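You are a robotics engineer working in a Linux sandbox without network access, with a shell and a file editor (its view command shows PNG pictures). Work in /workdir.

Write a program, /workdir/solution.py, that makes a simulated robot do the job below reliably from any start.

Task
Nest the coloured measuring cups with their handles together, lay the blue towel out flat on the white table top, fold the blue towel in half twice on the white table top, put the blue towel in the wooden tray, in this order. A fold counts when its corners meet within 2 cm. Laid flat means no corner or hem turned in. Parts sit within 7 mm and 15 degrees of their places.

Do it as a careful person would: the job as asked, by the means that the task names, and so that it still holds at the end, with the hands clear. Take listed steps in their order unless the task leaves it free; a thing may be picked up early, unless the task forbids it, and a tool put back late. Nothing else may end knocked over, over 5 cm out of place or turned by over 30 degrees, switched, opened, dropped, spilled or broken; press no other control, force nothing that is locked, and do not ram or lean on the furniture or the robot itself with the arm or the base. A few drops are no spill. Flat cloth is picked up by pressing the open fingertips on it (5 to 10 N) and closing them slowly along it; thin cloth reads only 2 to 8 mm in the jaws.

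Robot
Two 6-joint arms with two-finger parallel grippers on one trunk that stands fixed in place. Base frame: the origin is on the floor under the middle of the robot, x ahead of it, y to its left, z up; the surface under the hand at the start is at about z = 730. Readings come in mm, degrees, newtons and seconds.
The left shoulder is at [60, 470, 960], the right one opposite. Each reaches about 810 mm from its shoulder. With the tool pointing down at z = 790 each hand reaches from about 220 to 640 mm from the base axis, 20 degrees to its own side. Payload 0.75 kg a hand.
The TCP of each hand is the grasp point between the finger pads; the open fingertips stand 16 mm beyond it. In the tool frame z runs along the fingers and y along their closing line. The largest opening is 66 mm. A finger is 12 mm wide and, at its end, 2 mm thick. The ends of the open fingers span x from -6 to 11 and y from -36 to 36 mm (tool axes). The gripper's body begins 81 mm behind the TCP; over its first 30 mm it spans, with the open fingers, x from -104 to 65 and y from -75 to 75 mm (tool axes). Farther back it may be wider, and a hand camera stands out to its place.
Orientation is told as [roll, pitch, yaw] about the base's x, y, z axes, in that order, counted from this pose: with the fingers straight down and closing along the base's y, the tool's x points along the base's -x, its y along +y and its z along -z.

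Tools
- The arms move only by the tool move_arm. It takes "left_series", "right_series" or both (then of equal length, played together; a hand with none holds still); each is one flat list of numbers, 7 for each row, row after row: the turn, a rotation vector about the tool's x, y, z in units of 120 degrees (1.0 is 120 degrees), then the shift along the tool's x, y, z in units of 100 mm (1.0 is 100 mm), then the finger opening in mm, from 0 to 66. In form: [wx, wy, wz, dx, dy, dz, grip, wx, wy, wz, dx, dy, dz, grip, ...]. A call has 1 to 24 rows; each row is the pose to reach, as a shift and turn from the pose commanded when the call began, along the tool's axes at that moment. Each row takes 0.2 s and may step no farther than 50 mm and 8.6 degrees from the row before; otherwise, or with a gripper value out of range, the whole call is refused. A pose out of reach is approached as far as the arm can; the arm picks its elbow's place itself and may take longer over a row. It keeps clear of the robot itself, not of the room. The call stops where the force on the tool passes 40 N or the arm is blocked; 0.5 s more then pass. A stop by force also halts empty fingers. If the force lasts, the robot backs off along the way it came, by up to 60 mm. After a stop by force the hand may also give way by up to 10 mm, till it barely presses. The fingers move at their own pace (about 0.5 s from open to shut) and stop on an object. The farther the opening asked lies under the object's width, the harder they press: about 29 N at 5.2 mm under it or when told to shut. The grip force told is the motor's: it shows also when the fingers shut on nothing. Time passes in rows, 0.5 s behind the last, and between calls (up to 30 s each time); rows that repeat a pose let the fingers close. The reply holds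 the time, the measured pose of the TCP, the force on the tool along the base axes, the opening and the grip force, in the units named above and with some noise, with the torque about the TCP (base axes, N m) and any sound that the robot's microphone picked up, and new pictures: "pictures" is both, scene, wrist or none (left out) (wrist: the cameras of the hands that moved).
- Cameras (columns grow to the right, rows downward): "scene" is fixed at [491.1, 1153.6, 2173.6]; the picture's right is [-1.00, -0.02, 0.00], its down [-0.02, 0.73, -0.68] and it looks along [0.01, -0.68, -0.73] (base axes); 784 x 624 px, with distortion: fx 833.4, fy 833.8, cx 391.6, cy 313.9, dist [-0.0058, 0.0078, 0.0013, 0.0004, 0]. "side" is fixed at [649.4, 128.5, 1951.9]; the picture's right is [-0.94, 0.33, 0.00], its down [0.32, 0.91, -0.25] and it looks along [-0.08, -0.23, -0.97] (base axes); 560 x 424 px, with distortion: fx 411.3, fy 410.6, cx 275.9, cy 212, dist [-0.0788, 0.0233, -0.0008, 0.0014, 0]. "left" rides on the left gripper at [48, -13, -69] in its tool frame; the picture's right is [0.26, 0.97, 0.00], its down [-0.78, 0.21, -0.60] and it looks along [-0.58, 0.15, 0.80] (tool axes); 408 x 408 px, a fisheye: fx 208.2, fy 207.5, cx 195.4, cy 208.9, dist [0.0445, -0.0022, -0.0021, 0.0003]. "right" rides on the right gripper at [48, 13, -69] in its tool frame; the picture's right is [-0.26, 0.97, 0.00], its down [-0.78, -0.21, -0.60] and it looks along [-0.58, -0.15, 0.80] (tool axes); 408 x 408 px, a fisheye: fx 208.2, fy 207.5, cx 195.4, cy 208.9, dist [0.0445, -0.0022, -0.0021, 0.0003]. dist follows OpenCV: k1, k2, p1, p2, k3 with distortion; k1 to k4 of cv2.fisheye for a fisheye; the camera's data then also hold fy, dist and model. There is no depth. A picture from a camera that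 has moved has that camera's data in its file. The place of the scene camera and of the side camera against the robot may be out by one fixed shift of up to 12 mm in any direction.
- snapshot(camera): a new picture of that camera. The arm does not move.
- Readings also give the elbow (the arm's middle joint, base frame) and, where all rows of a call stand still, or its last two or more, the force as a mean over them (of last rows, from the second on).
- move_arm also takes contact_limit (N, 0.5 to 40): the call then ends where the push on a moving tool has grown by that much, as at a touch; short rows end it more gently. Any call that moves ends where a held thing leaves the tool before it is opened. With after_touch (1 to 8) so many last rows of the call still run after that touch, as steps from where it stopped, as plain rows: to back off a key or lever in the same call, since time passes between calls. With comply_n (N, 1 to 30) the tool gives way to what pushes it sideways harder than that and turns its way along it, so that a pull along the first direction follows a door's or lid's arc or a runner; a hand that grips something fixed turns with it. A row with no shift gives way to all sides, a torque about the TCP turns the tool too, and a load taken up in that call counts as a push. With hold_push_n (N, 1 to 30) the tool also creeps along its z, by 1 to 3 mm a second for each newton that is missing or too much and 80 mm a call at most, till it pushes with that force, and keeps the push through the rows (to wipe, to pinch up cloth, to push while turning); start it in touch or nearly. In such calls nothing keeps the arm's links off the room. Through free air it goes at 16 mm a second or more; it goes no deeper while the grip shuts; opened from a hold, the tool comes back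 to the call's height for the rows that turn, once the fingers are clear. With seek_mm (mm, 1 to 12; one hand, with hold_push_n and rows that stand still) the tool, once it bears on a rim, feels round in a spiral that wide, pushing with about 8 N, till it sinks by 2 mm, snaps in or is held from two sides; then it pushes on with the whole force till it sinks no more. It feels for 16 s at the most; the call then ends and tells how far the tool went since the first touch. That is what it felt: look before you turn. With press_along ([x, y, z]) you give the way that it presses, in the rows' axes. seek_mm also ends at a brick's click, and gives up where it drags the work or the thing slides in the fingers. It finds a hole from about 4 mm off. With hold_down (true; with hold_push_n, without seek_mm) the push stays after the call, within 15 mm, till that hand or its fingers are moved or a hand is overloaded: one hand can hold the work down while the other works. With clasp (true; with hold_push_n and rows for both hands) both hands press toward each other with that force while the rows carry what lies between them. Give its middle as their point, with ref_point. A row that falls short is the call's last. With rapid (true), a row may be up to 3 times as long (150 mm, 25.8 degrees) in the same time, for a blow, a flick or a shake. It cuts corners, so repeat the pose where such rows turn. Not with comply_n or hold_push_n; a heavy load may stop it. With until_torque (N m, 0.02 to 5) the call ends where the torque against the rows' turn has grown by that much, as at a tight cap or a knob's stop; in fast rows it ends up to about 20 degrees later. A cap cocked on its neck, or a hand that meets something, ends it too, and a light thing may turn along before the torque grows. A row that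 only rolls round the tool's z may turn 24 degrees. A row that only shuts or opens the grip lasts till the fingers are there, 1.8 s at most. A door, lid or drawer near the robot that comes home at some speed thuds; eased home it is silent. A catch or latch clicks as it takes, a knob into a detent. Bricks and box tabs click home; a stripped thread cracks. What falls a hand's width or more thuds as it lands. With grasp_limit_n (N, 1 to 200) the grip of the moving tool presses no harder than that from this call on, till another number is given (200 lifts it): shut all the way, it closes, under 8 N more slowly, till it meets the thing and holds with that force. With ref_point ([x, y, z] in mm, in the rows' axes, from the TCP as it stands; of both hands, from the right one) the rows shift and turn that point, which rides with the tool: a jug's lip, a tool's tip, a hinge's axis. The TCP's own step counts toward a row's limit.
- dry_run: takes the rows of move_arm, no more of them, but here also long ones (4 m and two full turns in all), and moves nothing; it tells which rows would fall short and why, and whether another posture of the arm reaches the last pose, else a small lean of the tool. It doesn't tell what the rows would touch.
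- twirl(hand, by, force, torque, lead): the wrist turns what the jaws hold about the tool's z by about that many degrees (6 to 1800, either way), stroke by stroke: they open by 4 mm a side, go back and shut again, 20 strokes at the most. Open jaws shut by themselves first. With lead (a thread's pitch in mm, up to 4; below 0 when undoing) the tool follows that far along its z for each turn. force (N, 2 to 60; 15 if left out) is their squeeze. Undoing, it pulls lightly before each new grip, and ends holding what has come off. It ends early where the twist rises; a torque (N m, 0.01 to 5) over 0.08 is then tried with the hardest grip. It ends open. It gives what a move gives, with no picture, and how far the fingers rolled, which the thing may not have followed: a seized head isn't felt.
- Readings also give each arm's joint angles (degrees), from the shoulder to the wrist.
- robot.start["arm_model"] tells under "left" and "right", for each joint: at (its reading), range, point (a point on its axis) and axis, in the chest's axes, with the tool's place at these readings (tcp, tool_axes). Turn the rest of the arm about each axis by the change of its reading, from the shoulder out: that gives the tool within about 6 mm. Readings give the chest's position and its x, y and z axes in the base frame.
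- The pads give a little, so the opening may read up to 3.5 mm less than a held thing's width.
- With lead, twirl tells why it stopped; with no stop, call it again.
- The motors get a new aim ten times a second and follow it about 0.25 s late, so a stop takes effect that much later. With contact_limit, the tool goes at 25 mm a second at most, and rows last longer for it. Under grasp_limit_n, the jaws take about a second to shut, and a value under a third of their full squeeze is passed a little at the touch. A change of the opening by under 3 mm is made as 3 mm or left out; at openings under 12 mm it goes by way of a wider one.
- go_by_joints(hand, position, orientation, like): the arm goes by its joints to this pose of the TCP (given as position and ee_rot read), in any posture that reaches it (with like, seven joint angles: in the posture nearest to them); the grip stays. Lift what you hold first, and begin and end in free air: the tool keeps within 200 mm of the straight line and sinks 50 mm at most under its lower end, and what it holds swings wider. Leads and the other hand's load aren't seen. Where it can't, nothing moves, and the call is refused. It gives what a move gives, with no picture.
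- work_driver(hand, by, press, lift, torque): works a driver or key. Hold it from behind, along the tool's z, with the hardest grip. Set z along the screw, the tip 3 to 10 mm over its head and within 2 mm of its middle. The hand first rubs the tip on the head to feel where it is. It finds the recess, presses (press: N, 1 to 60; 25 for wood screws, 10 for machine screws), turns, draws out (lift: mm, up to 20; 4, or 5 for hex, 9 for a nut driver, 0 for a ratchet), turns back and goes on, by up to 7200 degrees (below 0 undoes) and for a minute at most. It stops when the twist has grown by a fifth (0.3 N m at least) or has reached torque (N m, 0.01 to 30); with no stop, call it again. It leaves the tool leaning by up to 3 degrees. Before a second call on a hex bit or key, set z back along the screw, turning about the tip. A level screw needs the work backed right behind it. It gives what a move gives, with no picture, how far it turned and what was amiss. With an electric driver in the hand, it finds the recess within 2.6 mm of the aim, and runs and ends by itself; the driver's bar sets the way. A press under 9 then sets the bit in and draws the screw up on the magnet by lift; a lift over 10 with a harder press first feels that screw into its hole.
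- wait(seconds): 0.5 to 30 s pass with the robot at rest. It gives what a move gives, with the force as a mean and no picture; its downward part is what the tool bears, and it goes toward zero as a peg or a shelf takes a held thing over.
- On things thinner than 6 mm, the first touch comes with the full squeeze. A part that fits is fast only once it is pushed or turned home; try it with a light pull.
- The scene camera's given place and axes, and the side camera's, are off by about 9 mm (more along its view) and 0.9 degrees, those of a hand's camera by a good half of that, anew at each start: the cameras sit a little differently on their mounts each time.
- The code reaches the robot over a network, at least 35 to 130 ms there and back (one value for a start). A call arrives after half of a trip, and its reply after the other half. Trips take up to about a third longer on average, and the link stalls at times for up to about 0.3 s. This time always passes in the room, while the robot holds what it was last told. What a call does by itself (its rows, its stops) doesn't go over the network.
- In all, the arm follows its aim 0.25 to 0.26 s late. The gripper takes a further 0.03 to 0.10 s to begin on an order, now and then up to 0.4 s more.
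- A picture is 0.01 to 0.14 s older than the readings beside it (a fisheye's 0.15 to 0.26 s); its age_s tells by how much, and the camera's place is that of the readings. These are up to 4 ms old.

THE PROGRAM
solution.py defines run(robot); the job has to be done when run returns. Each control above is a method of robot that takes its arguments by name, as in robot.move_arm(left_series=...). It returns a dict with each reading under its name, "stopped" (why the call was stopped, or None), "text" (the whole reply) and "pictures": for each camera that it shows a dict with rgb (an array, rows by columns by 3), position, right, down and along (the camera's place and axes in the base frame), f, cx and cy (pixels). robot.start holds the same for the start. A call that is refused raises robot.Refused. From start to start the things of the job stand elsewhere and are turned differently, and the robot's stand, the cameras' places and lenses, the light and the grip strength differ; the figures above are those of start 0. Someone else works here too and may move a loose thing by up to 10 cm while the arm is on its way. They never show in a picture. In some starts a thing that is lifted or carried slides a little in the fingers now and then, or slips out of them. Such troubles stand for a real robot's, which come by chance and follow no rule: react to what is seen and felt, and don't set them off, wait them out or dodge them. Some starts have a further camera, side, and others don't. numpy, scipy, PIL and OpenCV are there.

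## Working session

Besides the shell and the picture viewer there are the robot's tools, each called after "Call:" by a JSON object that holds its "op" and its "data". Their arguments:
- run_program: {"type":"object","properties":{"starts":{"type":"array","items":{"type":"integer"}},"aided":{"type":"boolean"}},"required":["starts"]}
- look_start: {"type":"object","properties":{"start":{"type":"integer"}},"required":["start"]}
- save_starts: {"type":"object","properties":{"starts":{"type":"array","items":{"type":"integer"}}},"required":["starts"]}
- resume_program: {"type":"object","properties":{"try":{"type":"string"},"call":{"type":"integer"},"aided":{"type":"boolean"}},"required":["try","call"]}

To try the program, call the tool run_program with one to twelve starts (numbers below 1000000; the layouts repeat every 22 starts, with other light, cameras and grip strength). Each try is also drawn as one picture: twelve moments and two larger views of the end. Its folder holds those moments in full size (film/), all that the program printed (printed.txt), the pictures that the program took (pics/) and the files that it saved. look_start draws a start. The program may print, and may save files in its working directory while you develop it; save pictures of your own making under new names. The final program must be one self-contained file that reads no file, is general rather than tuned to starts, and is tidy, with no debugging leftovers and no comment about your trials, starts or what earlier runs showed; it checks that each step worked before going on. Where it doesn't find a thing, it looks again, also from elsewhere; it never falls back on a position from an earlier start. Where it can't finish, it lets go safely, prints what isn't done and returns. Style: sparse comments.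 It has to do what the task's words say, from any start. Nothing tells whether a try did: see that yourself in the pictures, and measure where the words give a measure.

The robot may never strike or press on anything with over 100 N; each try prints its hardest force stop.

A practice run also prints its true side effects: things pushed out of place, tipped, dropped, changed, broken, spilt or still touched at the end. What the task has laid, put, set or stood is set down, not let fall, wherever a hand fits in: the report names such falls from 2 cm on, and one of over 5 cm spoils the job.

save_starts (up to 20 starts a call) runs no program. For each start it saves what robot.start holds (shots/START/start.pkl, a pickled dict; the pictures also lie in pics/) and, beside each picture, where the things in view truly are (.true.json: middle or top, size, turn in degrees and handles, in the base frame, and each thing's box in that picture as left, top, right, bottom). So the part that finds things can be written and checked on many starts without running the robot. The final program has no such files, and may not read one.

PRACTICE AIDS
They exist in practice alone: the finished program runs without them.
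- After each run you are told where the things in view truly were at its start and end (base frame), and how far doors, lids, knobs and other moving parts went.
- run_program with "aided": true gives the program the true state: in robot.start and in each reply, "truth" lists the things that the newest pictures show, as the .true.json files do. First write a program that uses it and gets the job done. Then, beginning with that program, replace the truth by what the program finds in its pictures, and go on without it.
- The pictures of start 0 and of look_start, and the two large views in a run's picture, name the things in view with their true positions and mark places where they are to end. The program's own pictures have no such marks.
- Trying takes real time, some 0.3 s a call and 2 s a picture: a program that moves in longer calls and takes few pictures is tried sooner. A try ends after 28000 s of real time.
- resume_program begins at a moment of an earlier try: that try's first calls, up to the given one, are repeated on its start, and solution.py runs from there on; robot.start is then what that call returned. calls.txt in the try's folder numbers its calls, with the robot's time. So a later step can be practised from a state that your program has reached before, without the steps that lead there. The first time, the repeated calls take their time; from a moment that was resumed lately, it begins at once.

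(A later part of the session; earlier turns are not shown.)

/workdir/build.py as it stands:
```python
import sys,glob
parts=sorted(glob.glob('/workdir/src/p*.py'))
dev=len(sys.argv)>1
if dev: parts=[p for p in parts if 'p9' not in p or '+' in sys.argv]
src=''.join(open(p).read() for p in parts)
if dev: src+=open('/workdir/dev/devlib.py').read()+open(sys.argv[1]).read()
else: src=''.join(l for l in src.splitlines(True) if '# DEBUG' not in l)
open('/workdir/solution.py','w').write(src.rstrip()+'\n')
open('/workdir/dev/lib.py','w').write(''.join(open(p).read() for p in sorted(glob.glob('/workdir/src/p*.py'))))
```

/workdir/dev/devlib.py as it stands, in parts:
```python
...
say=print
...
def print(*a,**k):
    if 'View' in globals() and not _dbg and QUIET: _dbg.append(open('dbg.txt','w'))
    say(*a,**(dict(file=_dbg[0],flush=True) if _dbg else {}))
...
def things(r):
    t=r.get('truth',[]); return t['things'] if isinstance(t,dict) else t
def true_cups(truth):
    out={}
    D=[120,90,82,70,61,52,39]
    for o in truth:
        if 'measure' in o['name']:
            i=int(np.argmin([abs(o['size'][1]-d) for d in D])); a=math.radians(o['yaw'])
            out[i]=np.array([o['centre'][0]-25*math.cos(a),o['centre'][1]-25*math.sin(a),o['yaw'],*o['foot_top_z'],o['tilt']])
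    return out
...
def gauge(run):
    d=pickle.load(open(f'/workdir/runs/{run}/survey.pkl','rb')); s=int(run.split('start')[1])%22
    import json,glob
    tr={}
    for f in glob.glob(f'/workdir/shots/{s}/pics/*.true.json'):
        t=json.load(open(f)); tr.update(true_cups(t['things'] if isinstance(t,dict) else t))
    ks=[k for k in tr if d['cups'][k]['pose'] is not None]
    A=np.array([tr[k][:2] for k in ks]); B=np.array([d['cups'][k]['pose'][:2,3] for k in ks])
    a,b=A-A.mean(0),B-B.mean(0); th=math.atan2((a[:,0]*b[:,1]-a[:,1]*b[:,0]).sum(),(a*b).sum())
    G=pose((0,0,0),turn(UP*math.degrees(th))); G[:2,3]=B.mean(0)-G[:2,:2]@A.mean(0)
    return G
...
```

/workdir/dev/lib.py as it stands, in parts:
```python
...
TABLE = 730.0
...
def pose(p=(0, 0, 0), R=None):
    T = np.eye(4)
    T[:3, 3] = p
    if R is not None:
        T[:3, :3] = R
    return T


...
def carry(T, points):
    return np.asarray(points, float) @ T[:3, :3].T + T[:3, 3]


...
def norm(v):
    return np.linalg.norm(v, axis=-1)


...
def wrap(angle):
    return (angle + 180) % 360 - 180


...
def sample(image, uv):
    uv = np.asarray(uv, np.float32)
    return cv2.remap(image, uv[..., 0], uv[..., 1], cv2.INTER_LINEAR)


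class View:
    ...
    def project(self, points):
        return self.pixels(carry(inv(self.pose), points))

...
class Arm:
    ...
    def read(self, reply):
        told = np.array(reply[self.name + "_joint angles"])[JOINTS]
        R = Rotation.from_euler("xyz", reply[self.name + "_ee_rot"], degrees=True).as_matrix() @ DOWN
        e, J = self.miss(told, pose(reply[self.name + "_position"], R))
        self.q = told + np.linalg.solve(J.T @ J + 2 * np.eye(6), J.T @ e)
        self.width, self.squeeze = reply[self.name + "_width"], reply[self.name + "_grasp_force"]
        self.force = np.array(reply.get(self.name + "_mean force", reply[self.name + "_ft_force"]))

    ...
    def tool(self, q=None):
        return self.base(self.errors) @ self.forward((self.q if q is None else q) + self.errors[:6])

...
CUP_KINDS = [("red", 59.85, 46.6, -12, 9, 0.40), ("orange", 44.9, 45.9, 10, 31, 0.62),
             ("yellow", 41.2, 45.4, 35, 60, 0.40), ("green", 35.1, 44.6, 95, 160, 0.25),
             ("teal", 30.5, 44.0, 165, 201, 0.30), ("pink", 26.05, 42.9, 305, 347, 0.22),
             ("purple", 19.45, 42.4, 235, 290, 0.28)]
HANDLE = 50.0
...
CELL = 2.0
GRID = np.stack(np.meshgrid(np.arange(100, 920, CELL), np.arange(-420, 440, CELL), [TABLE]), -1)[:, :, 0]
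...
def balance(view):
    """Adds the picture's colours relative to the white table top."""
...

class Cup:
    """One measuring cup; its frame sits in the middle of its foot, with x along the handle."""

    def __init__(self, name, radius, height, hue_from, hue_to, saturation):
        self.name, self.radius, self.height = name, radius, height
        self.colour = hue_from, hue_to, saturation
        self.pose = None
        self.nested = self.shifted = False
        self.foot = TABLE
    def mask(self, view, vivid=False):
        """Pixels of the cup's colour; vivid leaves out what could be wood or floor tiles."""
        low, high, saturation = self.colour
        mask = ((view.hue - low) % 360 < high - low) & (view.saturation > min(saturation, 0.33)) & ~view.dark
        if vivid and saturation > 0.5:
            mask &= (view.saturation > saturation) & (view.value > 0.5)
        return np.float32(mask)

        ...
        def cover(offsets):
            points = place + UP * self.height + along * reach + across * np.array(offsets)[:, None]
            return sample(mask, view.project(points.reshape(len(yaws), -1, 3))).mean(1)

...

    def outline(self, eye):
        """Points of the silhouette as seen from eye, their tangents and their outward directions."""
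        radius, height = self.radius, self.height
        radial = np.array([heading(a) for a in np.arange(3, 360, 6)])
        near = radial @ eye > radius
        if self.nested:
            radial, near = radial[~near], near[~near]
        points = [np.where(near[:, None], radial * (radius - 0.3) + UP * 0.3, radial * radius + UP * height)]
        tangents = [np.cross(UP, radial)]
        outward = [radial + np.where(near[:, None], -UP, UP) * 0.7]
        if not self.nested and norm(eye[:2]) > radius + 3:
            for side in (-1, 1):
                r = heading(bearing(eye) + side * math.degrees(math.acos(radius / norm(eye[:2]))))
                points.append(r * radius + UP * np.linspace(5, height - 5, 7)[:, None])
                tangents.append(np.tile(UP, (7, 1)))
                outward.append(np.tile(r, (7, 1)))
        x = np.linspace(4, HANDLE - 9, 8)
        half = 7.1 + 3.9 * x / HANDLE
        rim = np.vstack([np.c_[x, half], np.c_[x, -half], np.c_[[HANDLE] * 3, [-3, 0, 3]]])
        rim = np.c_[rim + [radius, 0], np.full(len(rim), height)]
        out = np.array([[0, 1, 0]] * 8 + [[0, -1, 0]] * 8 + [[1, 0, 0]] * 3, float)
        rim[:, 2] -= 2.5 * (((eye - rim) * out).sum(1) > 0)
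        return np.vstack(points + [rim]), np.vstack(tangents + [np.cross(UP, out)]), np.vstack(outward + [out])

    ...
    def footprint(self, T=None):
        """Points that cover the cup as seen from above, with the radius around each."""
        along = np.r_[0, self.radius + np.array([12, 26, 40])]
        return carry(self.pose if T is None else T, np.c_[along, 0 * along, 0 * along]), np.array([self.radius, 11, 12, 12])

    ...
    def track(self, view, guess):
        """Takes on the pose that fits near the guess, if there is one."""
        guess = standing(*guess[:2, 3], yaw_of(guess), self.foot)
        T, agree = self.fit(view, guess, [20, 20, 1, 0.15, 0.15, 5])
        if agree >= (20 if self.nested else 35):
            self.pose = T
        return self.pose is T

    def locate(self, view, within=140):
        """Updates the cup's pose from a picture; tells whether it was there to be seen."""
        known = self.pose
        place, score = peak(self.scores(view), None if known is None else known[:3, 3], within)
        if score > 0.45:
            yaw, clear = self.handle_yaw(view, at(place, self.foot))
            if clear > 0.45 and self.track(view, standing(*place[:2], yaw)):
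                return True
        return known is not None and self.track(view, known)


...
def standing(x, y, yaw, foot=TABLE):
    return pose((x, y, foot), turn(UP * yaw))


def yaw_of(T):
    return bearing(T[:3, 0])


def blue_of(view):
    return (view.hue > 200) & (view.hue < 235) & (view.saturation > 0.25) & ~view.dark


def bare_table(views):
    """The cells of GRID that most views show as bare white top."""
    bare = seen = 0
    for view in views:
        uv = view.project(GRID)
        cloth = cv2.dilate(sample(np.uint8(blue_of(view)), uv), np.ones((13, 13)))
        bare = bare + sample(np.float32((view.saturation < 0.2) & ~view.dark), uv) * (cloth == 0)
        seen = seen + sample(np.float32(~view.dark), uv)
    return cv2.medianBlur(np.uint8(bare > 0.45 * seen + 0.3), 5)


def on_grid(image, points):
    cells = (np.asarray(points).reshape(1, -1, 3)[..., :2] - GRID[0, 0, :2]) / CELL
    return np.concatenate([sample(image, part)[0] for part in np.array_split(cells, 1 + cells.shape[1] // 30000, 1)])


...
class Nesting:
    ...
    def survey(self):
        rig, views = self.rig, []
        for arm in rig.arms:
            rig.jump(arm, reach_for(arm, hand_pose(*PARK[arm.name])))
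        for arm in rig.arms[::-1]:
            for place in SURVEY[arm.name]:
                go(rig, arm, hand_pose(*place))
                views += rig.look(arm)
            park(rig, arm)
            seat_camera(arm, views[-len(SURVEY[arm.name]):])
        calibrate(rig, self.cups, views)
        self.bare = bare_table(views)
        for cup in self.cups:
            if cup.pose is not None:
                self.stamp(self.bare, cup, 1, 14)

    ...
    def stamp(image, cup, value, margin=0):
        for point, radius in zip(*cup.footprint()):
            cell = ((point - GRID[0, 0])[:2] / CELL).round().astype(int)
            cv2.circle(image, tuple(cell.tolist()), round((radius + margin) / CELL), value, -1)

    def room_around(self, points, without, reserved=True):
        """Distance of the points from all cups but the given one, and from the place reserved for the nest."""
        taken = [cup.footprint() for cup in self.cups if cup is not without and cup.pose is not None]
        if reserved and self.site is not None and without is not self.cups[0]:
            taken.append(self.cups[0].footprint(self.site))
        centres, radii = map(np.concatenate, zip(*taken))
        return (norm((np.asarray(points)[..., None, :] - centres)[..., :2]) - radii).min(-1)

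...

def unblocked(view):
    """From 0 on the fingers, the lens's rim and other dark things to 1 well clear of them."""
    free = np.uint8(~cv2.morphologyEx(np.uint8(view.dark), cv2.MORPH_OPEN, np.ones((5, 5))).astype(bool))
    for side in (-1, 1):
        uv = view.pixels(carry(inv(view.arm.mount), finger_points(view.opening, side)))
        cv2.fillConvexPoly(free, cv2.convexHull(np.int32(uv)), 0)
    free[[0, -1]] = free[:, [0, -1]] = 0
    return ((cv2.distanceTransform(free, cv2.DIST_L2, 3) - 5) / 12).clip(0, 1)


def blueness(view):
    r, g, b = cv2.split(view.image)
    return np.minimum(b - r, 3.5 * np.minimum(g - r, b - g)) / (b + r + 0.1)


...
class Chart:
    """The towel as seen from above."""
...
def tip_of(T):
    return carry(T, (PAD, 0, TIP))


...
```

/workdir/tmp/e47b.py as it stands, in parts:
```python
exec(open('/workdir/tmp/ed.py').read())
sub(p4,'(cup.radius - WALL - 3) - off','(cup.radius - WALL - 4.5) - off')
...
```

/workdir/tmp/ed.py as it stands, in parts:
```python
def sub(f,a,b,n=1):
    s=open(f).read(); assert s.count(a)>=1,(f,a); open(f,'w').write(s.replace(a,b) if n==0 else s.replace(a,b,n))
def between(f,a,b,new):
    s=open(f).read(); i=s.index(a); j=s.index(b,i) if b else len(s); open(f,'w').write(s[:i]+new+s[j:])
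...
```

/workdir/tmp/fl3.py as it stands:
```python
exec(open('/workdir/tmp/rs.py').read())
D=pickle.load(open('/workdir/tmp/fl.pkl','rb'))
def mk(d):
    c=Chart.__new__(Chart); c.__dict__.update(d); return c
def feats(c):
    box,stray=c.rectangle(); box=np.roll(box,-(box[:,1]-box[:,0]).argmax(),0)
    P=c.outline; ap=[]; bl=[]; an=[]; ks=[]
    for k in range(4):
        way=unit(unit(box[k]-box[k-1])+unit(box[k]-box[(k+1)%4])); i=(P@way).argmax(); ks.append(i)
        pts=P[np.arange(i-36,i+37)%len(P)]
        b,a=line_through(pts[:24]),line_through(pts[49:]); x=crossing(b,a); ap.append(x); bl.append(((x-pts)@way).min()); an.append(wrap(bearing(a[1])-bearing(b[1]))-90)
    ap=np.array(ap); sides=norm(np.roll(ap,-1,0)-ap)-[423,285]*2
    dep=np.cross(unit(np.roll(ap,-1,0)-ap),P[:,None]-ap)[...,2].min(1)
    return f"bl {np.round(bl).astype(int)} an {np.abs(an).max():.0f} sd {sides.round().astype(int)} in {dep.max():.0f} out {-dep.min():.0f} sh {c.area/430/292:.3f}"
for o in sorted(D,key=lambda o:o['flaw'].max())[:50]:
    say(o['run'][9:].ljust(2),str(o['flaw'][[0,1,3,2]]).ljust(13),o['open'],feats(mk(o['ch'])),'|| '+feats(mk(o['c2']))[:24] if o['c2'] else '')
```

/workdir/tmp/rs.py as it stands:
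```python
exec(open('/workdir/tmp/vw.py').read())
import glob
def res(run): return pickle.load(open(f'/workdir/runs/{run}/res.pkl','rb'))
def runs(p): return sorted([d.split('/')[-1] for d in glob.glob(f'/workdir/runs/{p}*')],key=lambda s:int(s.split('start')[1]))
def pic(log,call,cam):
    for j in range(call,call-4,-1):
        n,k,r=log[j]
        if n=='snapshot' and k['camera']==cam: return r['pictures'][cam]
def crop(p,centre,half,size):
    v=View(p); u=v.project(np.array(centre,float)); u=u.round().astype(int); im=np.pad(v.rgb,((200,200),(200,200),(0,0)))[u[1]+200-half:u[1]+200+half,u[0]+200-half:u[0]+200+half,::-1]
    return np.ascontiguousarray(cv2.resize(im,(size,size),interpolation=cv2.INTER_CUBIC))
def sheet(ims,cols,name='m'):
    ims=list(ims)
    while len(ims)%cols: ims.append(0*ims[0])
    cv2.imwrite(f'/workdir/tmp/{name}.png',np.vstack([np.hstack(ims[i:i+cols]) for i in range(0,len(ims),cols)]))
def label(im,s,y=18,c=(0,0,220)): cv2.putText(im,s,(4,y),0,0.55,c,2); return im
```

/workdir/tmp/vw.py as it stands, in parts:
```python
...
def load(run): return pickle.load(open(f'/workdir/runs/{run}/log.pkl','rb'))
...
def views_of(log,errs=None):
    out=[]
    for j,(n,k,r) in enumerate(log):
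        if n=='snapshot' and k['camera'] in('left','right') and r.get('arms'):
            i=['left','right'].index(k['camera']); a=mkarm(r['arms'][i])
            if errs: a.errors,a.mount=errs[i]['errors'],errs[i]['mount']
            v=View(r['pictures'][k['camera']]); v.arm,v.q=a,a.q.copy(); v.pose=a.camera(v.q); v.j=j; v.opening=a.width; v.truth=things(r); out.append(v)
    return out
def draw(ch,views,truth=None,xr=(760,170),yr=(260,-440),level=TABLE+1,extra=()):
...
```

```bash
cd /workdir && cat > tmp/dd.py <<'EOF'
exec(open('/workdir/tmp/rs.py').read())
ims=[]
for run in runs(sys.argv[1]):
    R=[r for r in res(run) if r['label']=='scan']; log=None
    for i,r in enumerate(R[:-1]):
        if r['used'] is None and r['state']==0 and 0.5<r['share']<0.6 and R[i-1]['share']!=r['share'] and r['t']-R[i-1]['t']>70:
            if log is None: log=load(run); V=views_of(log); G=gauge(run)
            vs=[balance(v) for v in V if r['call']-8<=v.j<=r['call']]; im=draw(Chart(vs),vs,carry(G,r['o']['own_corners']),xr=(640,200),yr=(220,-400))
            ims.append(label(cv2.resize(im,(340,240)),f"{run[9:]} -> {R[i+1]['share']:.2f}"))
print(len(ims)); sheet(ims[:16],4)
EOF
python3 tmp/dd.py 049 | tail -1
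```

```text
19
```

View /workdir/tmp/m.png

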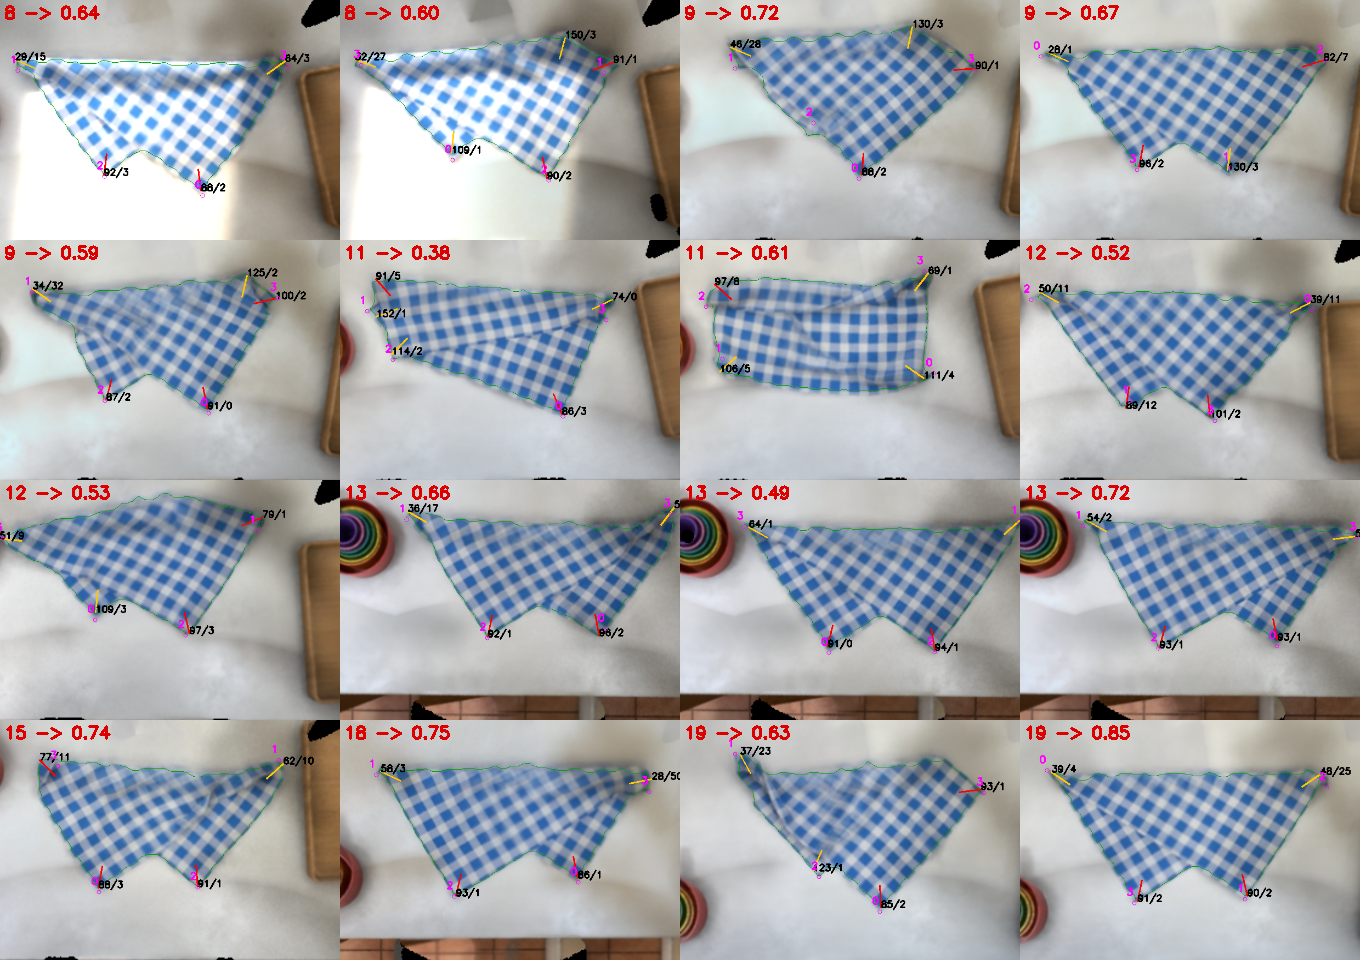

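```bash
cd /workdir && cat tmp/cu.py; python3 tmp/cu.py 049_start8 | cut -c1-200 | head -30; grep -n -v -E "grasp|  in |down" runs/049_start8/dbg.txt | head -50 | cut -c1-140
```

```text
exec(open('/workdir/tmp/rs.py').read())
for run in sys.argv[1:]:
    log=load(run); j0=int(re.search(r'## N\S+ (\d+)',open(f'runs/{run}/dbg.txt').read())[1]); G=gauge(run); last=None
    for j,(n,k,r) in enumerate(log[:j0]):
        t=true_cups(things(r)) if n=='snapshot' else {}
        if 0 in t:
            s=' '.join(f'{i}:{(t[i][:2]-t[0][:2]).round().astype(int)}' for i in t if i and norm(t[i][:2]-t[0][:2])<30)
            line=f'{carry(G,at(t[0][:2],730))[:2].round()} yaw {t[0][2]} {s}'
            if line!=last: say(run[9:],j,line)
            last=line
8 5 [495. 136.] yaw -11.0 
8 94 [462. 185.] yaw 5.0 
8 103 [420. 279.] yaw 0.0 
8 150 [420. 279.] yaw 0.0 1:[-2 -4]
8 161 [420. 279.] yaw 0.0 1:[-1 -2]
8 209 [420. 279.] yaw 0.0 1:[1 1] 2:[0 3]
8 233 [420. 279.] yaw 0.0 1:[1 1] 2:[0 3] 3:[2 0]
8 259 [420. 279.] yaw 0.0 1:[1 1] 2:[0 3] 3:[2 0] 4:[1 1]
8 286 [420. 279.] yaw 0.0 1:[1 1] 2:[0 3] 3:[2 0] 4:[1 0] 5:[2 0]
8 311 [420. 279.] yaw 0.0 1:[1 1] 2:[0 3] 3:[2 0] 4:[1 0] 5:[2 0] 6:[ 0 -1]
1:yellow left 0 [ 0.2 -1.9 -0.5] [380.  98.]
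3:  held 29 [-1.2  0.8 -0.3] [ 1.9 -1.1 -0. ] 1.6
4:  placed [0.2 0.2 0.2] -34.0 120.8 61
5:teal left 0 [-0.6 -0.5 -0.8] [324. 238.]
7:  held 37 [-0.9 -0.6 -3.3] [ 2.  -1.8 -1.4] 2.2
8:  placed [-0.5  0.7  1.1] -168.6 200.7 82
9:red left 0 [0.7 0.8 1.2] [420. 280.]
11:  held 44 [ 3.9 -0.2 -3.5] [-0.4  0.7 -4.5] 1.9
12:  placed [ 0.4 -0.1  1.8] 0.0 0.0 103
13:orange right 43 [-1.3 -0.6  0.7] [478. 112.]
15:  held 52 [ 3.8  0.6 -3.5] [3.3 0.2 3.8] 1.9
16:  placed [-0.2  0.7  0.6] -0.7 176.8 125
17:orange left 0 [2.  2.4 0.7] nest
19:  held 59 [ 2.4 -0.8 -0.1] [ 1.   0.3 -4.9] 1.7
20:  outer [ 0.6 -0.  -0.3] [0. 0. 0.] 0
23:  placed [-1.7 -4.   0.3] -0.6 4.3 150
24:  placed [0.8 3.2 1.4] -1.1 1.4 161
25:yellow left 0 [-0.1 -2.5 -0.7] nest
27:missed the yellow cup
28:the yellow cup is not in its place
29:yellow left 0 [-1.1 -1.2  0. ] nest
31:  held 24 [ 0.2  2.  -1.5] [0.2 1.8 0. ] 2.1
32:  outer [ 0.  -1.8 -2.4] [-0.6 -3.1  2.7] -1
35:  placed [-1.8  0.2 -1.5] -0.9 2.0 209
36:green left 0 [ 1.  -0.8  0.9] nest
38:  held 47 [ 0.8 -0.2 -2.7] [ 0.2  0.  -0.6] 2.0
39:  outer [1.7 1.7 1.5] [-0.5  3.   6.4] -6
42:  placed [2.  0.6 1.6] 0.3 2.2 233
43:teal left 0 [0.1 0.3 0.7] nest
45:  held 47 [ 0.5  0.1 -0.6] [ 0.  -0.1 -0.8] 2.0
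46:  outer [ 0.3 -0.5  0.3] [ 2.6  0.  12.6] 0
49:  placed [ 0.3 -0.   0.9] 1.8 1.0 259
50:pink left 0 [ 1.1 -0.2 -1.2] nest
51:pink left 0 [-0.8  0.1 -0. ] nest
53:  held 41 [0.8 0.9 0.4] [2.1 3.4 4. ] 2.3
54:  outer [-0.8 -1.1 -2.8] [-0.4 -2.  14.8] 2
57:  placed [ 1.1 -2.2  0.7] 1.9 2.1 286
58:purple left 0 [ 1.2 -0.8  0.9] nest
60:  held 38 [ 0.1 -0.1 -1.4] [-0.2 -0.3 -1.5] 2.6
61:  outer [1.1 1.8 1.5] [ 2.2 -0.3 21.4] 1
64:  placed [ 0.7 -1.9 -1.7] 0.7 2.5 311
65:## N440/2 312 440 open 0.18 top 810.0 sides (141, 113, 184, 144) diag (41, 256) [[494, -175, 731], [427, -299, 731], [503, -215, 731], [4
66:   tray 0.67 (array([ 384., -454.]), 12)
67:   tray 0.79 (array([ 388., -454.]), 12)
68:   box [260.7  86.7 167.5 134.7] 19.2 [0.34, 0.66, 0.56, 0.66]
69:##  326 454 open 0.18 top 810.0 sides (141, 113, 184, 144) diag (41, 256) [[494, -175, 731], [427, -299, 731], [503, -215, 731], [437, -4
70:   shut [('right', array([428., -81., 730.]), 5.3, np.float64(2.4), array([-1.3, -0.2,  1.3]))]
71:   trailed [ 326.1 -136.   730. ] 83 5 -90
72:   shut [('left', array([ 326., -170.,  733.]), 0.0, np.float64(6.0), array([-0.7, -0.5,  1.9]))]
73:## !the towel 352 515 open 0.24 top 886.0 sides (198, 206, 121, 150) diag (68, 288) [[411, -319, 731], [328, -139, 736], [348, -344, 731]
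```

```bash
cd /workdir && cat > tmp/cv.py <<'EOF'
exec(open('/workdir/tmp/rs.py').read())
for run in runs(sys.argv[1]):
    d=pickle.load(open(f'/workdir/runs/{run}/state.pkl','rb')); log=load(run)
    n=int([l for l in open(f'/workdir/runs/{run}/dbg.txt') if l.startswith('## N')][0].split()[2])
    tc={}
    for _,_,r in log[:n+1]: tc.update(true_cups(things(r)))
    P=[c['pose'] for c in d['cups']]
    e=[(P[k]-P[0])[:2,3]-(tc[k]-tc[0])[:2] for k in range(1,7)]
    say(run[9:].ljust(2),'true',np.array([norm((tc[k]-tc[0])[:2]) for k in range(1,7)]),'err',norm(np.array(e)),'yaw',np.array([wrap(tc[k][2]-tc[0][2]) for k in range(1,7)]).round().astype(int),'yerr',np.array([wrap(yaw_of(P[k])-yaw_of(P[0])-tc[k][2]+tc[0][2]) for k in range(1,7)]).round().astype(int))
EOF
python3 tmp/cv.py 049
```

```text
2  true [2.  2.2 4.5 3.7 1.2 1. ] err [1.  2.3 0.3 3.6 2.2 0.9] yaw [ 0  0  8 -2 -5  0] yerr [ 7  2  0 -2  1  1]
8  true [1.8 2.5 2.1 1.1 2.1 1. ] err [1.  2.8 0.5 2.8 1.1 1.6] yaw [ -1 110   1   1   1   0] yerr [   1 -108    0   -6    1    1]
9  true [0.6 1.  4.1 2.3 1.8 1.6] err [0.8 2.8 1.3 1.2 1.6 1. ] yaw [ 2  2  4 -1  3  4] yerr [15  0  1 -1  5  0]
11 true [1.1 2.2 3.2 2.2 3.  1.4] err [0.8 2.4 1.2 3.2 1.4 0.6] yaw [-3  0  0  0  0  0] yerr [ 0 -2  0 -5 -1  0]
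12 true [2.1 2.  1.8 4.  4.6 1.8] err [1.2 1.9 1.9 1.7 0.4 0.7] yaw [-1  0 -1 -1  1 -2] yerr [  5 -11   1   1   1   0]
13 true [2.  4.4 3.7 1.8 0.8 2.9] err [1.4 2.8 2.2 2.8 1.1 1. ] yaw [ 0  1 -1 -1 -1  1] yerr [11 -2 -7 -8 -1 -1]
14 true [1.  2.1 3.2 2.2 0.1 0.6] err [0.8 3.1 1.4 1.8 0.5 0.7] yaw [ 0  1  0  2 -2  1] yerr [-6 -2 -2 -1 -1 -1]
15 true [2.4 4.1 2.6 4.8 5.1 3.3] err [0.4 2.6 0.9 2.6 1.9 0.6] yaw [-2  0 -1 -3 -2 -4] yerr [-3 -3 -1  1  2  0]
18 true [1.1 1.2 0.4 1.4 2.2 0. ] err [0.2 2.  0.5 1.9 0.6 0.5] yaw [-1 -1  1  0  0  0] yerr [-13   0   1  17   0   0]
19 true [7.4 6.4 2.9 1.1 1.9 2.1] err [0.7 1.6 0.2 1.6 0.7 1. ] yaw [3 3 2 3 1 2] yerr [ -1 -13   0  -7  -1  -1]
20 true [2.3 3.5 2.8 1.  1.4 0.6] err [1.1 2.6 1.9 4.5 0.9 1.1] yaw [-3  1  4  0  0 -2] yerr [-1 -1 -6 -6  0 -1]
21 true [1.  1.  4.2 1.7 2.9 2. ] err [1.  3.4 1.5 1.9 0.8 1. ] yaw [ 0  0  0  1 -3  1] yerr [ 7  9 -1  5 -1  0]
```

```bash
cd /workdir && python3 tmp/fl3.py | head -44 | cut -c1-130; for s in 2 8 9 11 12 13 14 15 18 19 20 21; do grep -m1 -E "^red left|^red right" runs/049_start$s/dbg.txt | sed "s/^/$s /" ; done
```

```text
18 [0 4 3 0]     1.0 bl [0 1 0 4] an 3 sd [ 4 -7  0  4] in 4 out 6 sh 0.976 
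18 [0 1 5 2]     0.99 bl [3 6 0 1] an 6 sd [11 -1 -4  1] in 5 out 6 sh 0.974 || bl [-1  7  2  2] an 6 sd
19 [2 3 5 2]     1.0 bl [-2  0 -1  0] an 5 sd [-4  1  4  2] in 7 out 7 sh 0.977 || bl [-1  1  0  1] an 2 sd
13 [3 1 7 3]     1.0 bl [-2  1  1  2] an 3 sd [-1 -9 11  1] in 6 out 8 sh 0.977 || bl [-2  1  0  4] an 3 sd
15 [1 7 0 5]     0.98 bl [-1  7  2 -5] an 8 sd [ 5 -1 -5 -3] in 9 out 8 sh 0.959 
18 [3 7 1 1]     1.0 bl [ 2  2  1 -3] an 5 sd [ 8 -3 -1  0] in 5 out 5 sh 0.983 || bl [ 3  3  1 -3] an 8 sd
19 [7 1 2 1]     0.98 bl [ 4  1 -2 -2] an 5 sd [ 4 -7 -5  0] in 4 out 5 sh 0.965 
13 [8 2 1 1]     0.98 bl [-1  1  3  1] an 5 sd [-10   6   8   0] in 10 out 5 sh 0.967 || bl [-5  4  2  2] an 9 sd
15 [4 1 1 8]     0.97 bl [ 4  3 14 -5] an 12 sd [ 7 -1 -2 -9] in 14 out 9 sh 0.953 || bl [ 5 -1  5 -1] an 11 s
19 [2 6 2 8]     1.0 bl [ 5  0 -3 -3] an 5 sd [12 -7 -5 -1] in 5 out 5 sh 0.974 
15 [1 1 1 9]     0.99 bl [ 4  1 14 -3] an 7 sd [ 4  1 -4  1] in 13 out 5 sh 0.972 || bl [ 6 -3  6  0] an 8 sd
18 [9 8 9 1]     0.98 bl [ 2 -6 -2  1] an 10 sd [ -7 -30   2   0] in 3 out 11 sh 0.952 
18 [ 5  0 10  2] 0.96 bl [ 0  6  1 -2] an 15 sd [ 1 -1 -7 -2] in 12 out 8 sh 0.950 || bl [-2  1  0  1] an 7 sd
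19 [10  2  1  3] 0.96 bl [-5  3 -2  0] an 5 sd [ -1  -1  -1 -15] in 2 out 7 sh 0.953 
18 [12  8  1  1] 0.97 bl [-1  2  0  5] an 7 sd [ -6 -11   2 -11] in 4 out 8 sh 0.951 
15 [13  0  0  7] 0.97 bl [ 1  1  5 -5] an 8 sd [ -1   2  -4 -13] in 7 out 8 sh 0.953 
9  [ 2  6  1 15] 0.97 bl [ 2 -2  1 13] an 3 sd [  3 -13   2   4] in 9 out 7 sh 0.958 || bl [ 1 -4  0  8] an 7 sd
19 [ 2 19  1  3] 0.97 bl [-1  7  0  0] an 8 sd [  6 -11   2  -4] in 11 out 8 sh 0.957 || bl [3 6 0 1] an 6 sd [11
9  [ 1  6  3 20] 0.98 bl [ 1 -5  0 13] an 13 sd [ -6 -11   1   2] in 10 out 11 sh 0.957 || bl [ 2 -6  0  7] an 16 s
9  [11  6 22  1] 0.98 bl [ 7  3  9 -1] an 10 sd [ 7  0 -7 -4] in 11 out 8 sh 0.960 
20 [22  1  2  1] 0.98 bl [-2  1  3 -2] an 18 sd [ -4   5   5 -17] in 3 out 12 sh 0.968 || bl [-2  2  5  0] an 21 s
18 [ 3 22 23  2] 0.91 bl [3 1 0 2] an 4 sd [ -7 -39   1   6] in 24 out 7 sh 0.891 || bl [ 3 -4  1  2] an 15 s
12 [ 1 23 24 16] 0.92 bl [ 2 -5  2  3] an 16 sd [ -4 -23  -6 -10] in 8 out 10 sh 0.915 
9  [ 2  2 26  3] 0.97 bl [ 4  3  5 -2] an 17 sd [  2 -13 -11   1] in 7 out 15 sh 0.955 
20 [ 0 17 26 24] 0.9 bl [-4 -6  0  0] an 7 sd [-13 -21   3 -26] in 12 out 11 sh 0.889 
18 [11 27  1  3] 0.96 bl [  0 -13  -3   1] an 33 sd [-18 -46   2   1] in 2 out 22 sh 0.943 
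20 [ 0  6  1 27] 0.96 bl [ 0  4  0 -1] an 13 sd [  1   1 -20 -13] in 8 out 14 sh 0.938 
9  [ 1 26  1 28] 0.97 bl [ 3 -5  3 17] an 10 sd [  5 -31   7   2] in 12 out 7 sh 0.945 
9  [ 1 26  1 28] 0.95 bl [ 1 -1  3 15] an 3 sd [  4 -26   7  -3] in 11 out 7 sh 0.942 
9  [ 2 19  2 28] 0.96 bl [ 6 -8 -2  9] an 28 sd [-34  -7  -3  -4] in 10 out 27 sh 0.941 
12 [28  0 10 14] 0.92 bl [ 6  4 -1 -7] an 9 sd [  5  -4 -27 -31] in 14 out 12 sh 0.888 
18 [28  3  3  4] 0.97 bl [2 2 1 1] an 18 sd [-20  -1   5 -16] in 5 out 11 sh 0.957 
9  [ 5  4 30  1] 0.92 bl [ 2 -4  8  0] an 13 sd [ -5 -22 -12   4] in 22 out 11 sh 0.903 
9  [ 1 18  8 32] 0.96 bl [ 1 -2 -2 11] an 15 sd [ -1 -11   1 -17] in 11 out 14 sh 0.944 
9  [ 1  1  1 32] 0.99 bl [ 4 -3  2 14] an 5 sd [ 3 -4  5 -4] in 10 out 8 sh 0.969 
13 [ 3 32  1 14] 0.93 bl [ 0 -2 -2  1] an 4 sd [ -7 -13   1 -11] in 13 out 7 sh 0.925 
20 [ 9 20  1 32] 0.91 bl [-12  13   1  -1] an 9 sd [-29   1   2 -35] in 21 out 23 sh 0.883 || bl [-13  13   1  -8] an 
13 [ 1 31 12 33] 0.92 bl [-14   0  -1   3] an 29 sd [-15 -17 -23 -23] in 7 out 26 sh 0.911 
9  [ 0 10  1 34] 0.97 bl [ 1 -1  3 18] an 4 sd [-4 -9  5 -9] in 13 out 12 sh 0.951 
13 [ 2 34  1  2] 0.94 bl [0 2 0 1] an 8 sd [ -2 -16   4  -6] in 12 out 8 sh 0.932 
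13 [ 1 34  1  4] 0.92 bl [11  3 -1  0] an 21 sd [ -1 -10   7  13] in 47 out 5 sh 0.910 || bl [ 8  4 -2 -2] an 17 s
13 [10 35  1  1] 0.92 bl [2 4 0 1] an 9 sd [-10  -9   1  -7] in 21 out 9 sh 0.910 
20 [ 2 37  8 14] 0.93 bl [ 1 -4  0  0] an 4 sd [ -7 -22   3 -14] in 8 out 10 sh 0.915 
8  [38  1  7  9] 0.93 bl [ 7  2  2 -4] an 18 sd [ -9  -3 -24  -2] in 26 out 18 sh 0.901 
2 red left 0 [0.1 0.4 1.1] [390. 290.]
8 red left 0 [0.7 0.8 1.2] [420. 280.]
9 red left 0 [-0.6  0.   1.4] [430. 280.]
11 red left -12 [-0.2  0.3  1.1] [440. 250.]
12 red left -12 [-0.2  0.4  1.2] [510. 290.]
13 red left 30 [-0.4  2.   0.5] [520. 180.]
14 red left 22 [-0.4  1.5  0.9] [530. 260.]
15 red left 22 [-1.1  2.   0.1] [550. 270.]
18 red left 22 [-0.5  0.9  0.4] [350. 240.]
19 red left 0 [0.5 0.8 1.5] [290. 230.]
20 red left 37 [-2.1  1.3  0.6] [550. 240.]
21 red left 0 [ 0.5 -0.7  0.5] [490. 150.]
```

```bash
cd /workdir && cat > tmp/br.py <<'EOF'
exec(open('/workdir/tmp/rs.py').read())
ims=[]
for run in runs(sys.argv[1]):
    d=pickle.load(open(f'/workdir/runs/{run}/survey.pkl','rb')); e=pickle.load(open(f'/workdir/runs/{run}/state.pkl','rb'))
    im=np.repeat(d['bare'][...,None]*200,3,2).astype(np.uint8).copy()
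    px=lambda p:tuple(((p-GRID[0,0])[:2]/CELL).round().astype(int).tolist())
    for c in d['cups']:
        if c['pose'] is not None: cv2.circle(im,px(c['pose'][:3,3]),round(c['radius']/2),(0,120,0),2)
    P=e['cups'][0]['pose']; cv2.circle(im,px(P[:3,3]),30,(0,0,255),3); cv2.line(im,px(P[:3,3]),px(carry(P,(110,0,0))),(0,0,255),3)
    ims.append(label(cv2.resize(np.ascontiguousarray(im.transpose(1,0,2)[::-1,::-1]),(258,246)),run[9:]))
sheet(ims,6)
EOF
python3 tmp/br.py 049; grep -v -E "grasp|  in |down|held|outer" runs/049_start21/dbg.txt | head -12 | cut -c1-120
```

```text
red left 0 [ 0.5 -0.7  0.5] [490. 150.]
  placed [-0.   0.8  0.1] 0.0 0.0 61
orange right 37 [-0.8 -1.5  0.5] [436.  42.]
  placed [0.9 0.9 1.3] 1.7 120.2 83
orange left 0 [1.8 1.8 0.8] nest
  placed [0.9 1.4 1.8] 8.0 0.7 108
  placed [-1.7 -2.8 -0.1] 1.8 2.9 119
yellow left 0 [-0.7 -0.3  1. ] nest
  placed [-0.2  0.3  2.8] -0.6 0.8 144
green left 0 [ 0.9 -1.   0.3] nest
  placed [ 2.2 -2.   0.9] -0.6 3.1 168
teal left 37 [-0.7  1.3 -0.7] [478. 308.]
```

View /workdir/tmp/m.png

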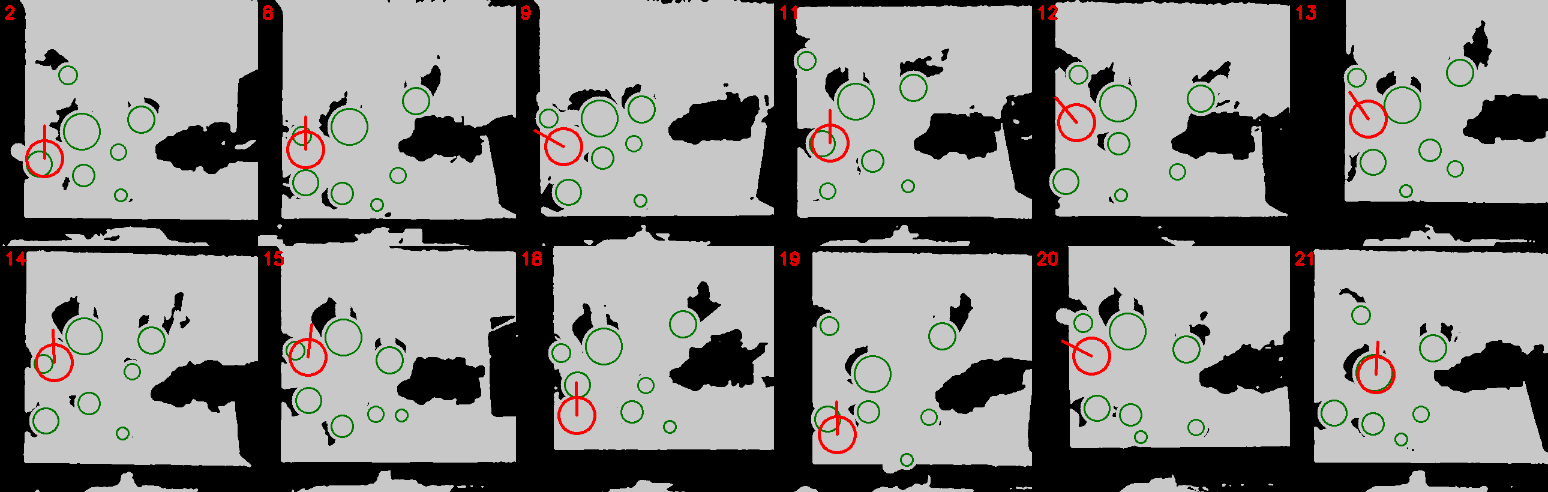

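```bash
cd /workdir && cat > tmp/b2.py <<'EOF'
exec(open('/workdir/tmp/rs.py').read())
for run in runs(sys.argv[1]):
    d=pickle.load(open(f'/workdir/runs/{run}/survey.pkl','rb'))
    free=cv2.distanceTransform(d['bare'],cv2.DIST_L2,5)*CELL
    spots=GRID[::5,::5][free[::5,::5]>72]; spots=spots[norm((spots-[60,470,0])[:,:2])<550]
    n,lab,st,_=cv2.connectedComponentsWithStats(1-d['bare'])
    say(run,spots[:,1].max(),sorted(set(spots[spots[:,1]>spots[:,1].max()-40][:,0].astype(int).tolist()))[::4],[(GRID[s[1],s[0],:2].astype(int).tolist(),int(s[4])) for s in st[1:] if s[4]<400 and GRID[s[1],s[0],1]>100])
EOF
python3 tmp/b2.py 049 | cut -c1-260
```

```text
049_start2 290.0 [370] [([546, 130], 3), ([286, 206], 163)]
049_start8 280.0 [350, 390] [([222, 174], 330), ([256, 298], 13), ([494, 318], 8), ([514, 340], 11), ([458, 344], 5)]
049_start9 280.0 [420] [([570, 102], 1), ([380, 196], 77), ([496, 230], 15), ([546, 274], 64), ([318, 324], 26)]
049_start11 280.0 [320, 360] [([638, 120], 90), ([338, 150], 39), ([374, 160], 22), ([250, 288], 19)]
049_start12 300.0 [280, 320, 360, 410] [([634, 108], 33), ([660, 114], 1), ([242, 166], 49), ([416, 184], 284), ([662, 328], 4)]
049_start13 180.0 [320, 480, 520] []
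049_start14 280.0 [330, 490, 530] [([676, 112], 88), ([382, 186], 139), ([600, 230], 24), ([382, 308], 30)]
049_start15 290.0 [280, 540] [([674, 110], 120), ([254, 182], 305)]
049_start18 240.0 [320, 360, 470] [([718, 140], 9), ([564, 218], 2), ([606, 290], 1)]
049_start19 230.0 [270] [([318, 158], 33), ([356, 168], 112), ([458, 176], 43)]
049_start20 240.0 [460, 500, 540] [([372, 154], 27), ([350, 160], 38)]
049_start21 170.0 [360, 400, 440, 480] [([560, 120], 17), ([284, 190], 190), ([730, 188], 368)]
```

```bash
cd /workdir && cp -r src src_049 && cat tmp/ed.py && cat > tmp/e50a.py <<'EOF'
exec(open('/workdir/tmp/ed.py').read())
# bare table
between(p3,'def bare_table(views):','def on_grid(image, points):','''def stamp(image, point, radius, value):
    cell = ((point - GRID[0, 0])[:2] / CELL).round().astype(int)
    cv2.circle(image, tuple(cell.tolist()), round(radius / CELL), value, -1)


def bare_table(views, cups):
    """The cells of GRID that most views show as bare white top, or that only the cups cover."""
    discs = [(point, radius, cup.height) for cup in cups if cup.pose is not None for point, radius in zip(*cup.footprint())]
    white = seen = 0
    for view in views:
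        uv, eye = view.project(GRID), view.pose[:3, 3]
        shown = sample(np.float32(~view.dark), uv)
        for point, radius, height in discs:
            for scale in 1 / (1 - np.linspace(0, height, 4) / (eye[2] - TABLE)):
                stamp(shown, eye + (point - eye) * scale, (radius + 5) * scale, 0)
        cloth = cv2.dilate(sample(np.uint8(blue_of(view)), uv), np.ones((13, 13)))
        white, seen = white + shown * sample(np.float32(view.saturation < 0.2), uv) * (cloth == 0), seen + shown
    bare = white > 0.45 * seen + 0.3
    bare = cv2.medianBlur(np.uint8(bare | binary_fill_holes(bare) & (seen < 1)), 5)
    for point, radius, _ in discs:
        stamp(bare, point, radius + 6, 1)
    return bare


''')
between(p4,'        self.bare = bare_table(views)','    def room_around(','''        self.bare = bare_table(views, self.cups)

''')
# unblocked moves up to the cups' part
s=open(p5).read(); a=s.index('def unblocked(view):'); b=s.index('def blueness(view):'); ub=s[a:b]; open(p5,'w').write(s[:a]+s[b:])
sub(p3,'class Cup:',ub+'class Cup:')
sub(p3,'''    def outline(self, eye):''','''    def handle_missing(self, view):
        """Tells whether the picture shows something else where the handle should be."""
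        reach = np.arange(self.radius + 10, self.radius + HANDLE - 5, 2)
        uv = view.project(carry(self.pose, np.c_[reach, 0 * reach, 0 * reach + self.height]))[None]
        coloured = sample(cv2.dilate(self.mask(view), np.ones((7, 7))), uv)
        return ((sample(unblocked(view), uv) > 0.5) & (coloured < 0.5)).mean() > 0.6

    def outline(self, eye):''')
sub(p3,"return known is not None and self.track(view, known)","return known is not None and self.track(view, known) and not self.handle_missing(view)")
EOF
python3 tmp/e50a.py && python3 build.py dev/e1.py && cat > tmp/br.py <<'EOF'
exec(open('/workdir/tmp/rs.py').read())
ims=[]
for run in runs(sys.argv[1]):
    d=pickle.load(open(f'/workdir/runs/{run}/survey.pkl','rb')); log=load(run); V=views_of(log); G=gauge(run)
    cups=[Cup(*k) for k in CUP_KINDS]
    for c,e in zip(cups,d['cups']): c.__dict__.update(e)
    vs=[balance(v) for v in views_of(log,d['arms'])[:12]]; bare=bare_table(vs,cups)
    im=np.repeat(bare[...,None]*200,3,2).astype(np.uint8).copy()
    px=lambda p:tuple(((p-GRID[0,0])[:2]/CELL).round().astype(int).tolist())
    for c in cups: cv2.circle(im,px(c.pose[:3,3]),round(c.radius/2),(0,120,0),2)
    ims.append(label(cv2.resize(np.ascontiguousarray(im.transpose(1,0,2)[::-1,::-1]),(215,205)),run[9:]))
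    n=int([l for l in open(f'/workdir/runs/{run}/dbg.txt') if l.startswith('## N')][0].split()[2]); out=[]; tot=0
    for v in V[12:]:
        if v.j>n or v.opening<60: continue
        balance(v); t=true_cups(v.truth)
        for k,p in t.items():
            c=cups[k]; c.pose=G@standing(p[0],p[1],p[2],p[3])
            if norm((c.pose[:3,3]-tip_of(v.arm.tool(v.q)))[:2])<70 and not any(j>k and norm((q-p)[:2])<20 for j,q in t.items()):
                tot+=1
                if c.handle_missing(v): out.append((v.j,k))
    say(run,tot,out)
sheet(ims,6)
EOF
python3 tmp/br.py 049
```

```text
def sub(f,a,b,n=1):
    s=open(f).read(); assert s.count(a)>=1,(f,a); open(f,'w').write(s.replace(a,b) if n==0 else s.replace(a,b,n))
def between(f,a,b,new):
    s=open(f).read(); i=s.index(a); j=s.index(b,i) if b else len(s); open(f,'w').write(s[:i]+new+s[j:])
p1,p2,p3,p4,p5,p6,p7=['/workdir/src/'+n+'.py' for n in 'p1_geom p2_arm p3_sight p4_cups p5_cloth p6_hands p7_towel'.split()]
049_start2 23 [(86, 1), (243, 5)]
049_start8 25 []
049_start9 22 [(129, 1), (141, 1)]
049_start11 23 [(87, 1)]
049_start12 21 []
049_start13 24 []
049_start14 20 []
049_start15 25 []
049_start18 26 []
049_start19 28 []
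049_start20 25 []
049_start21 21 []
```

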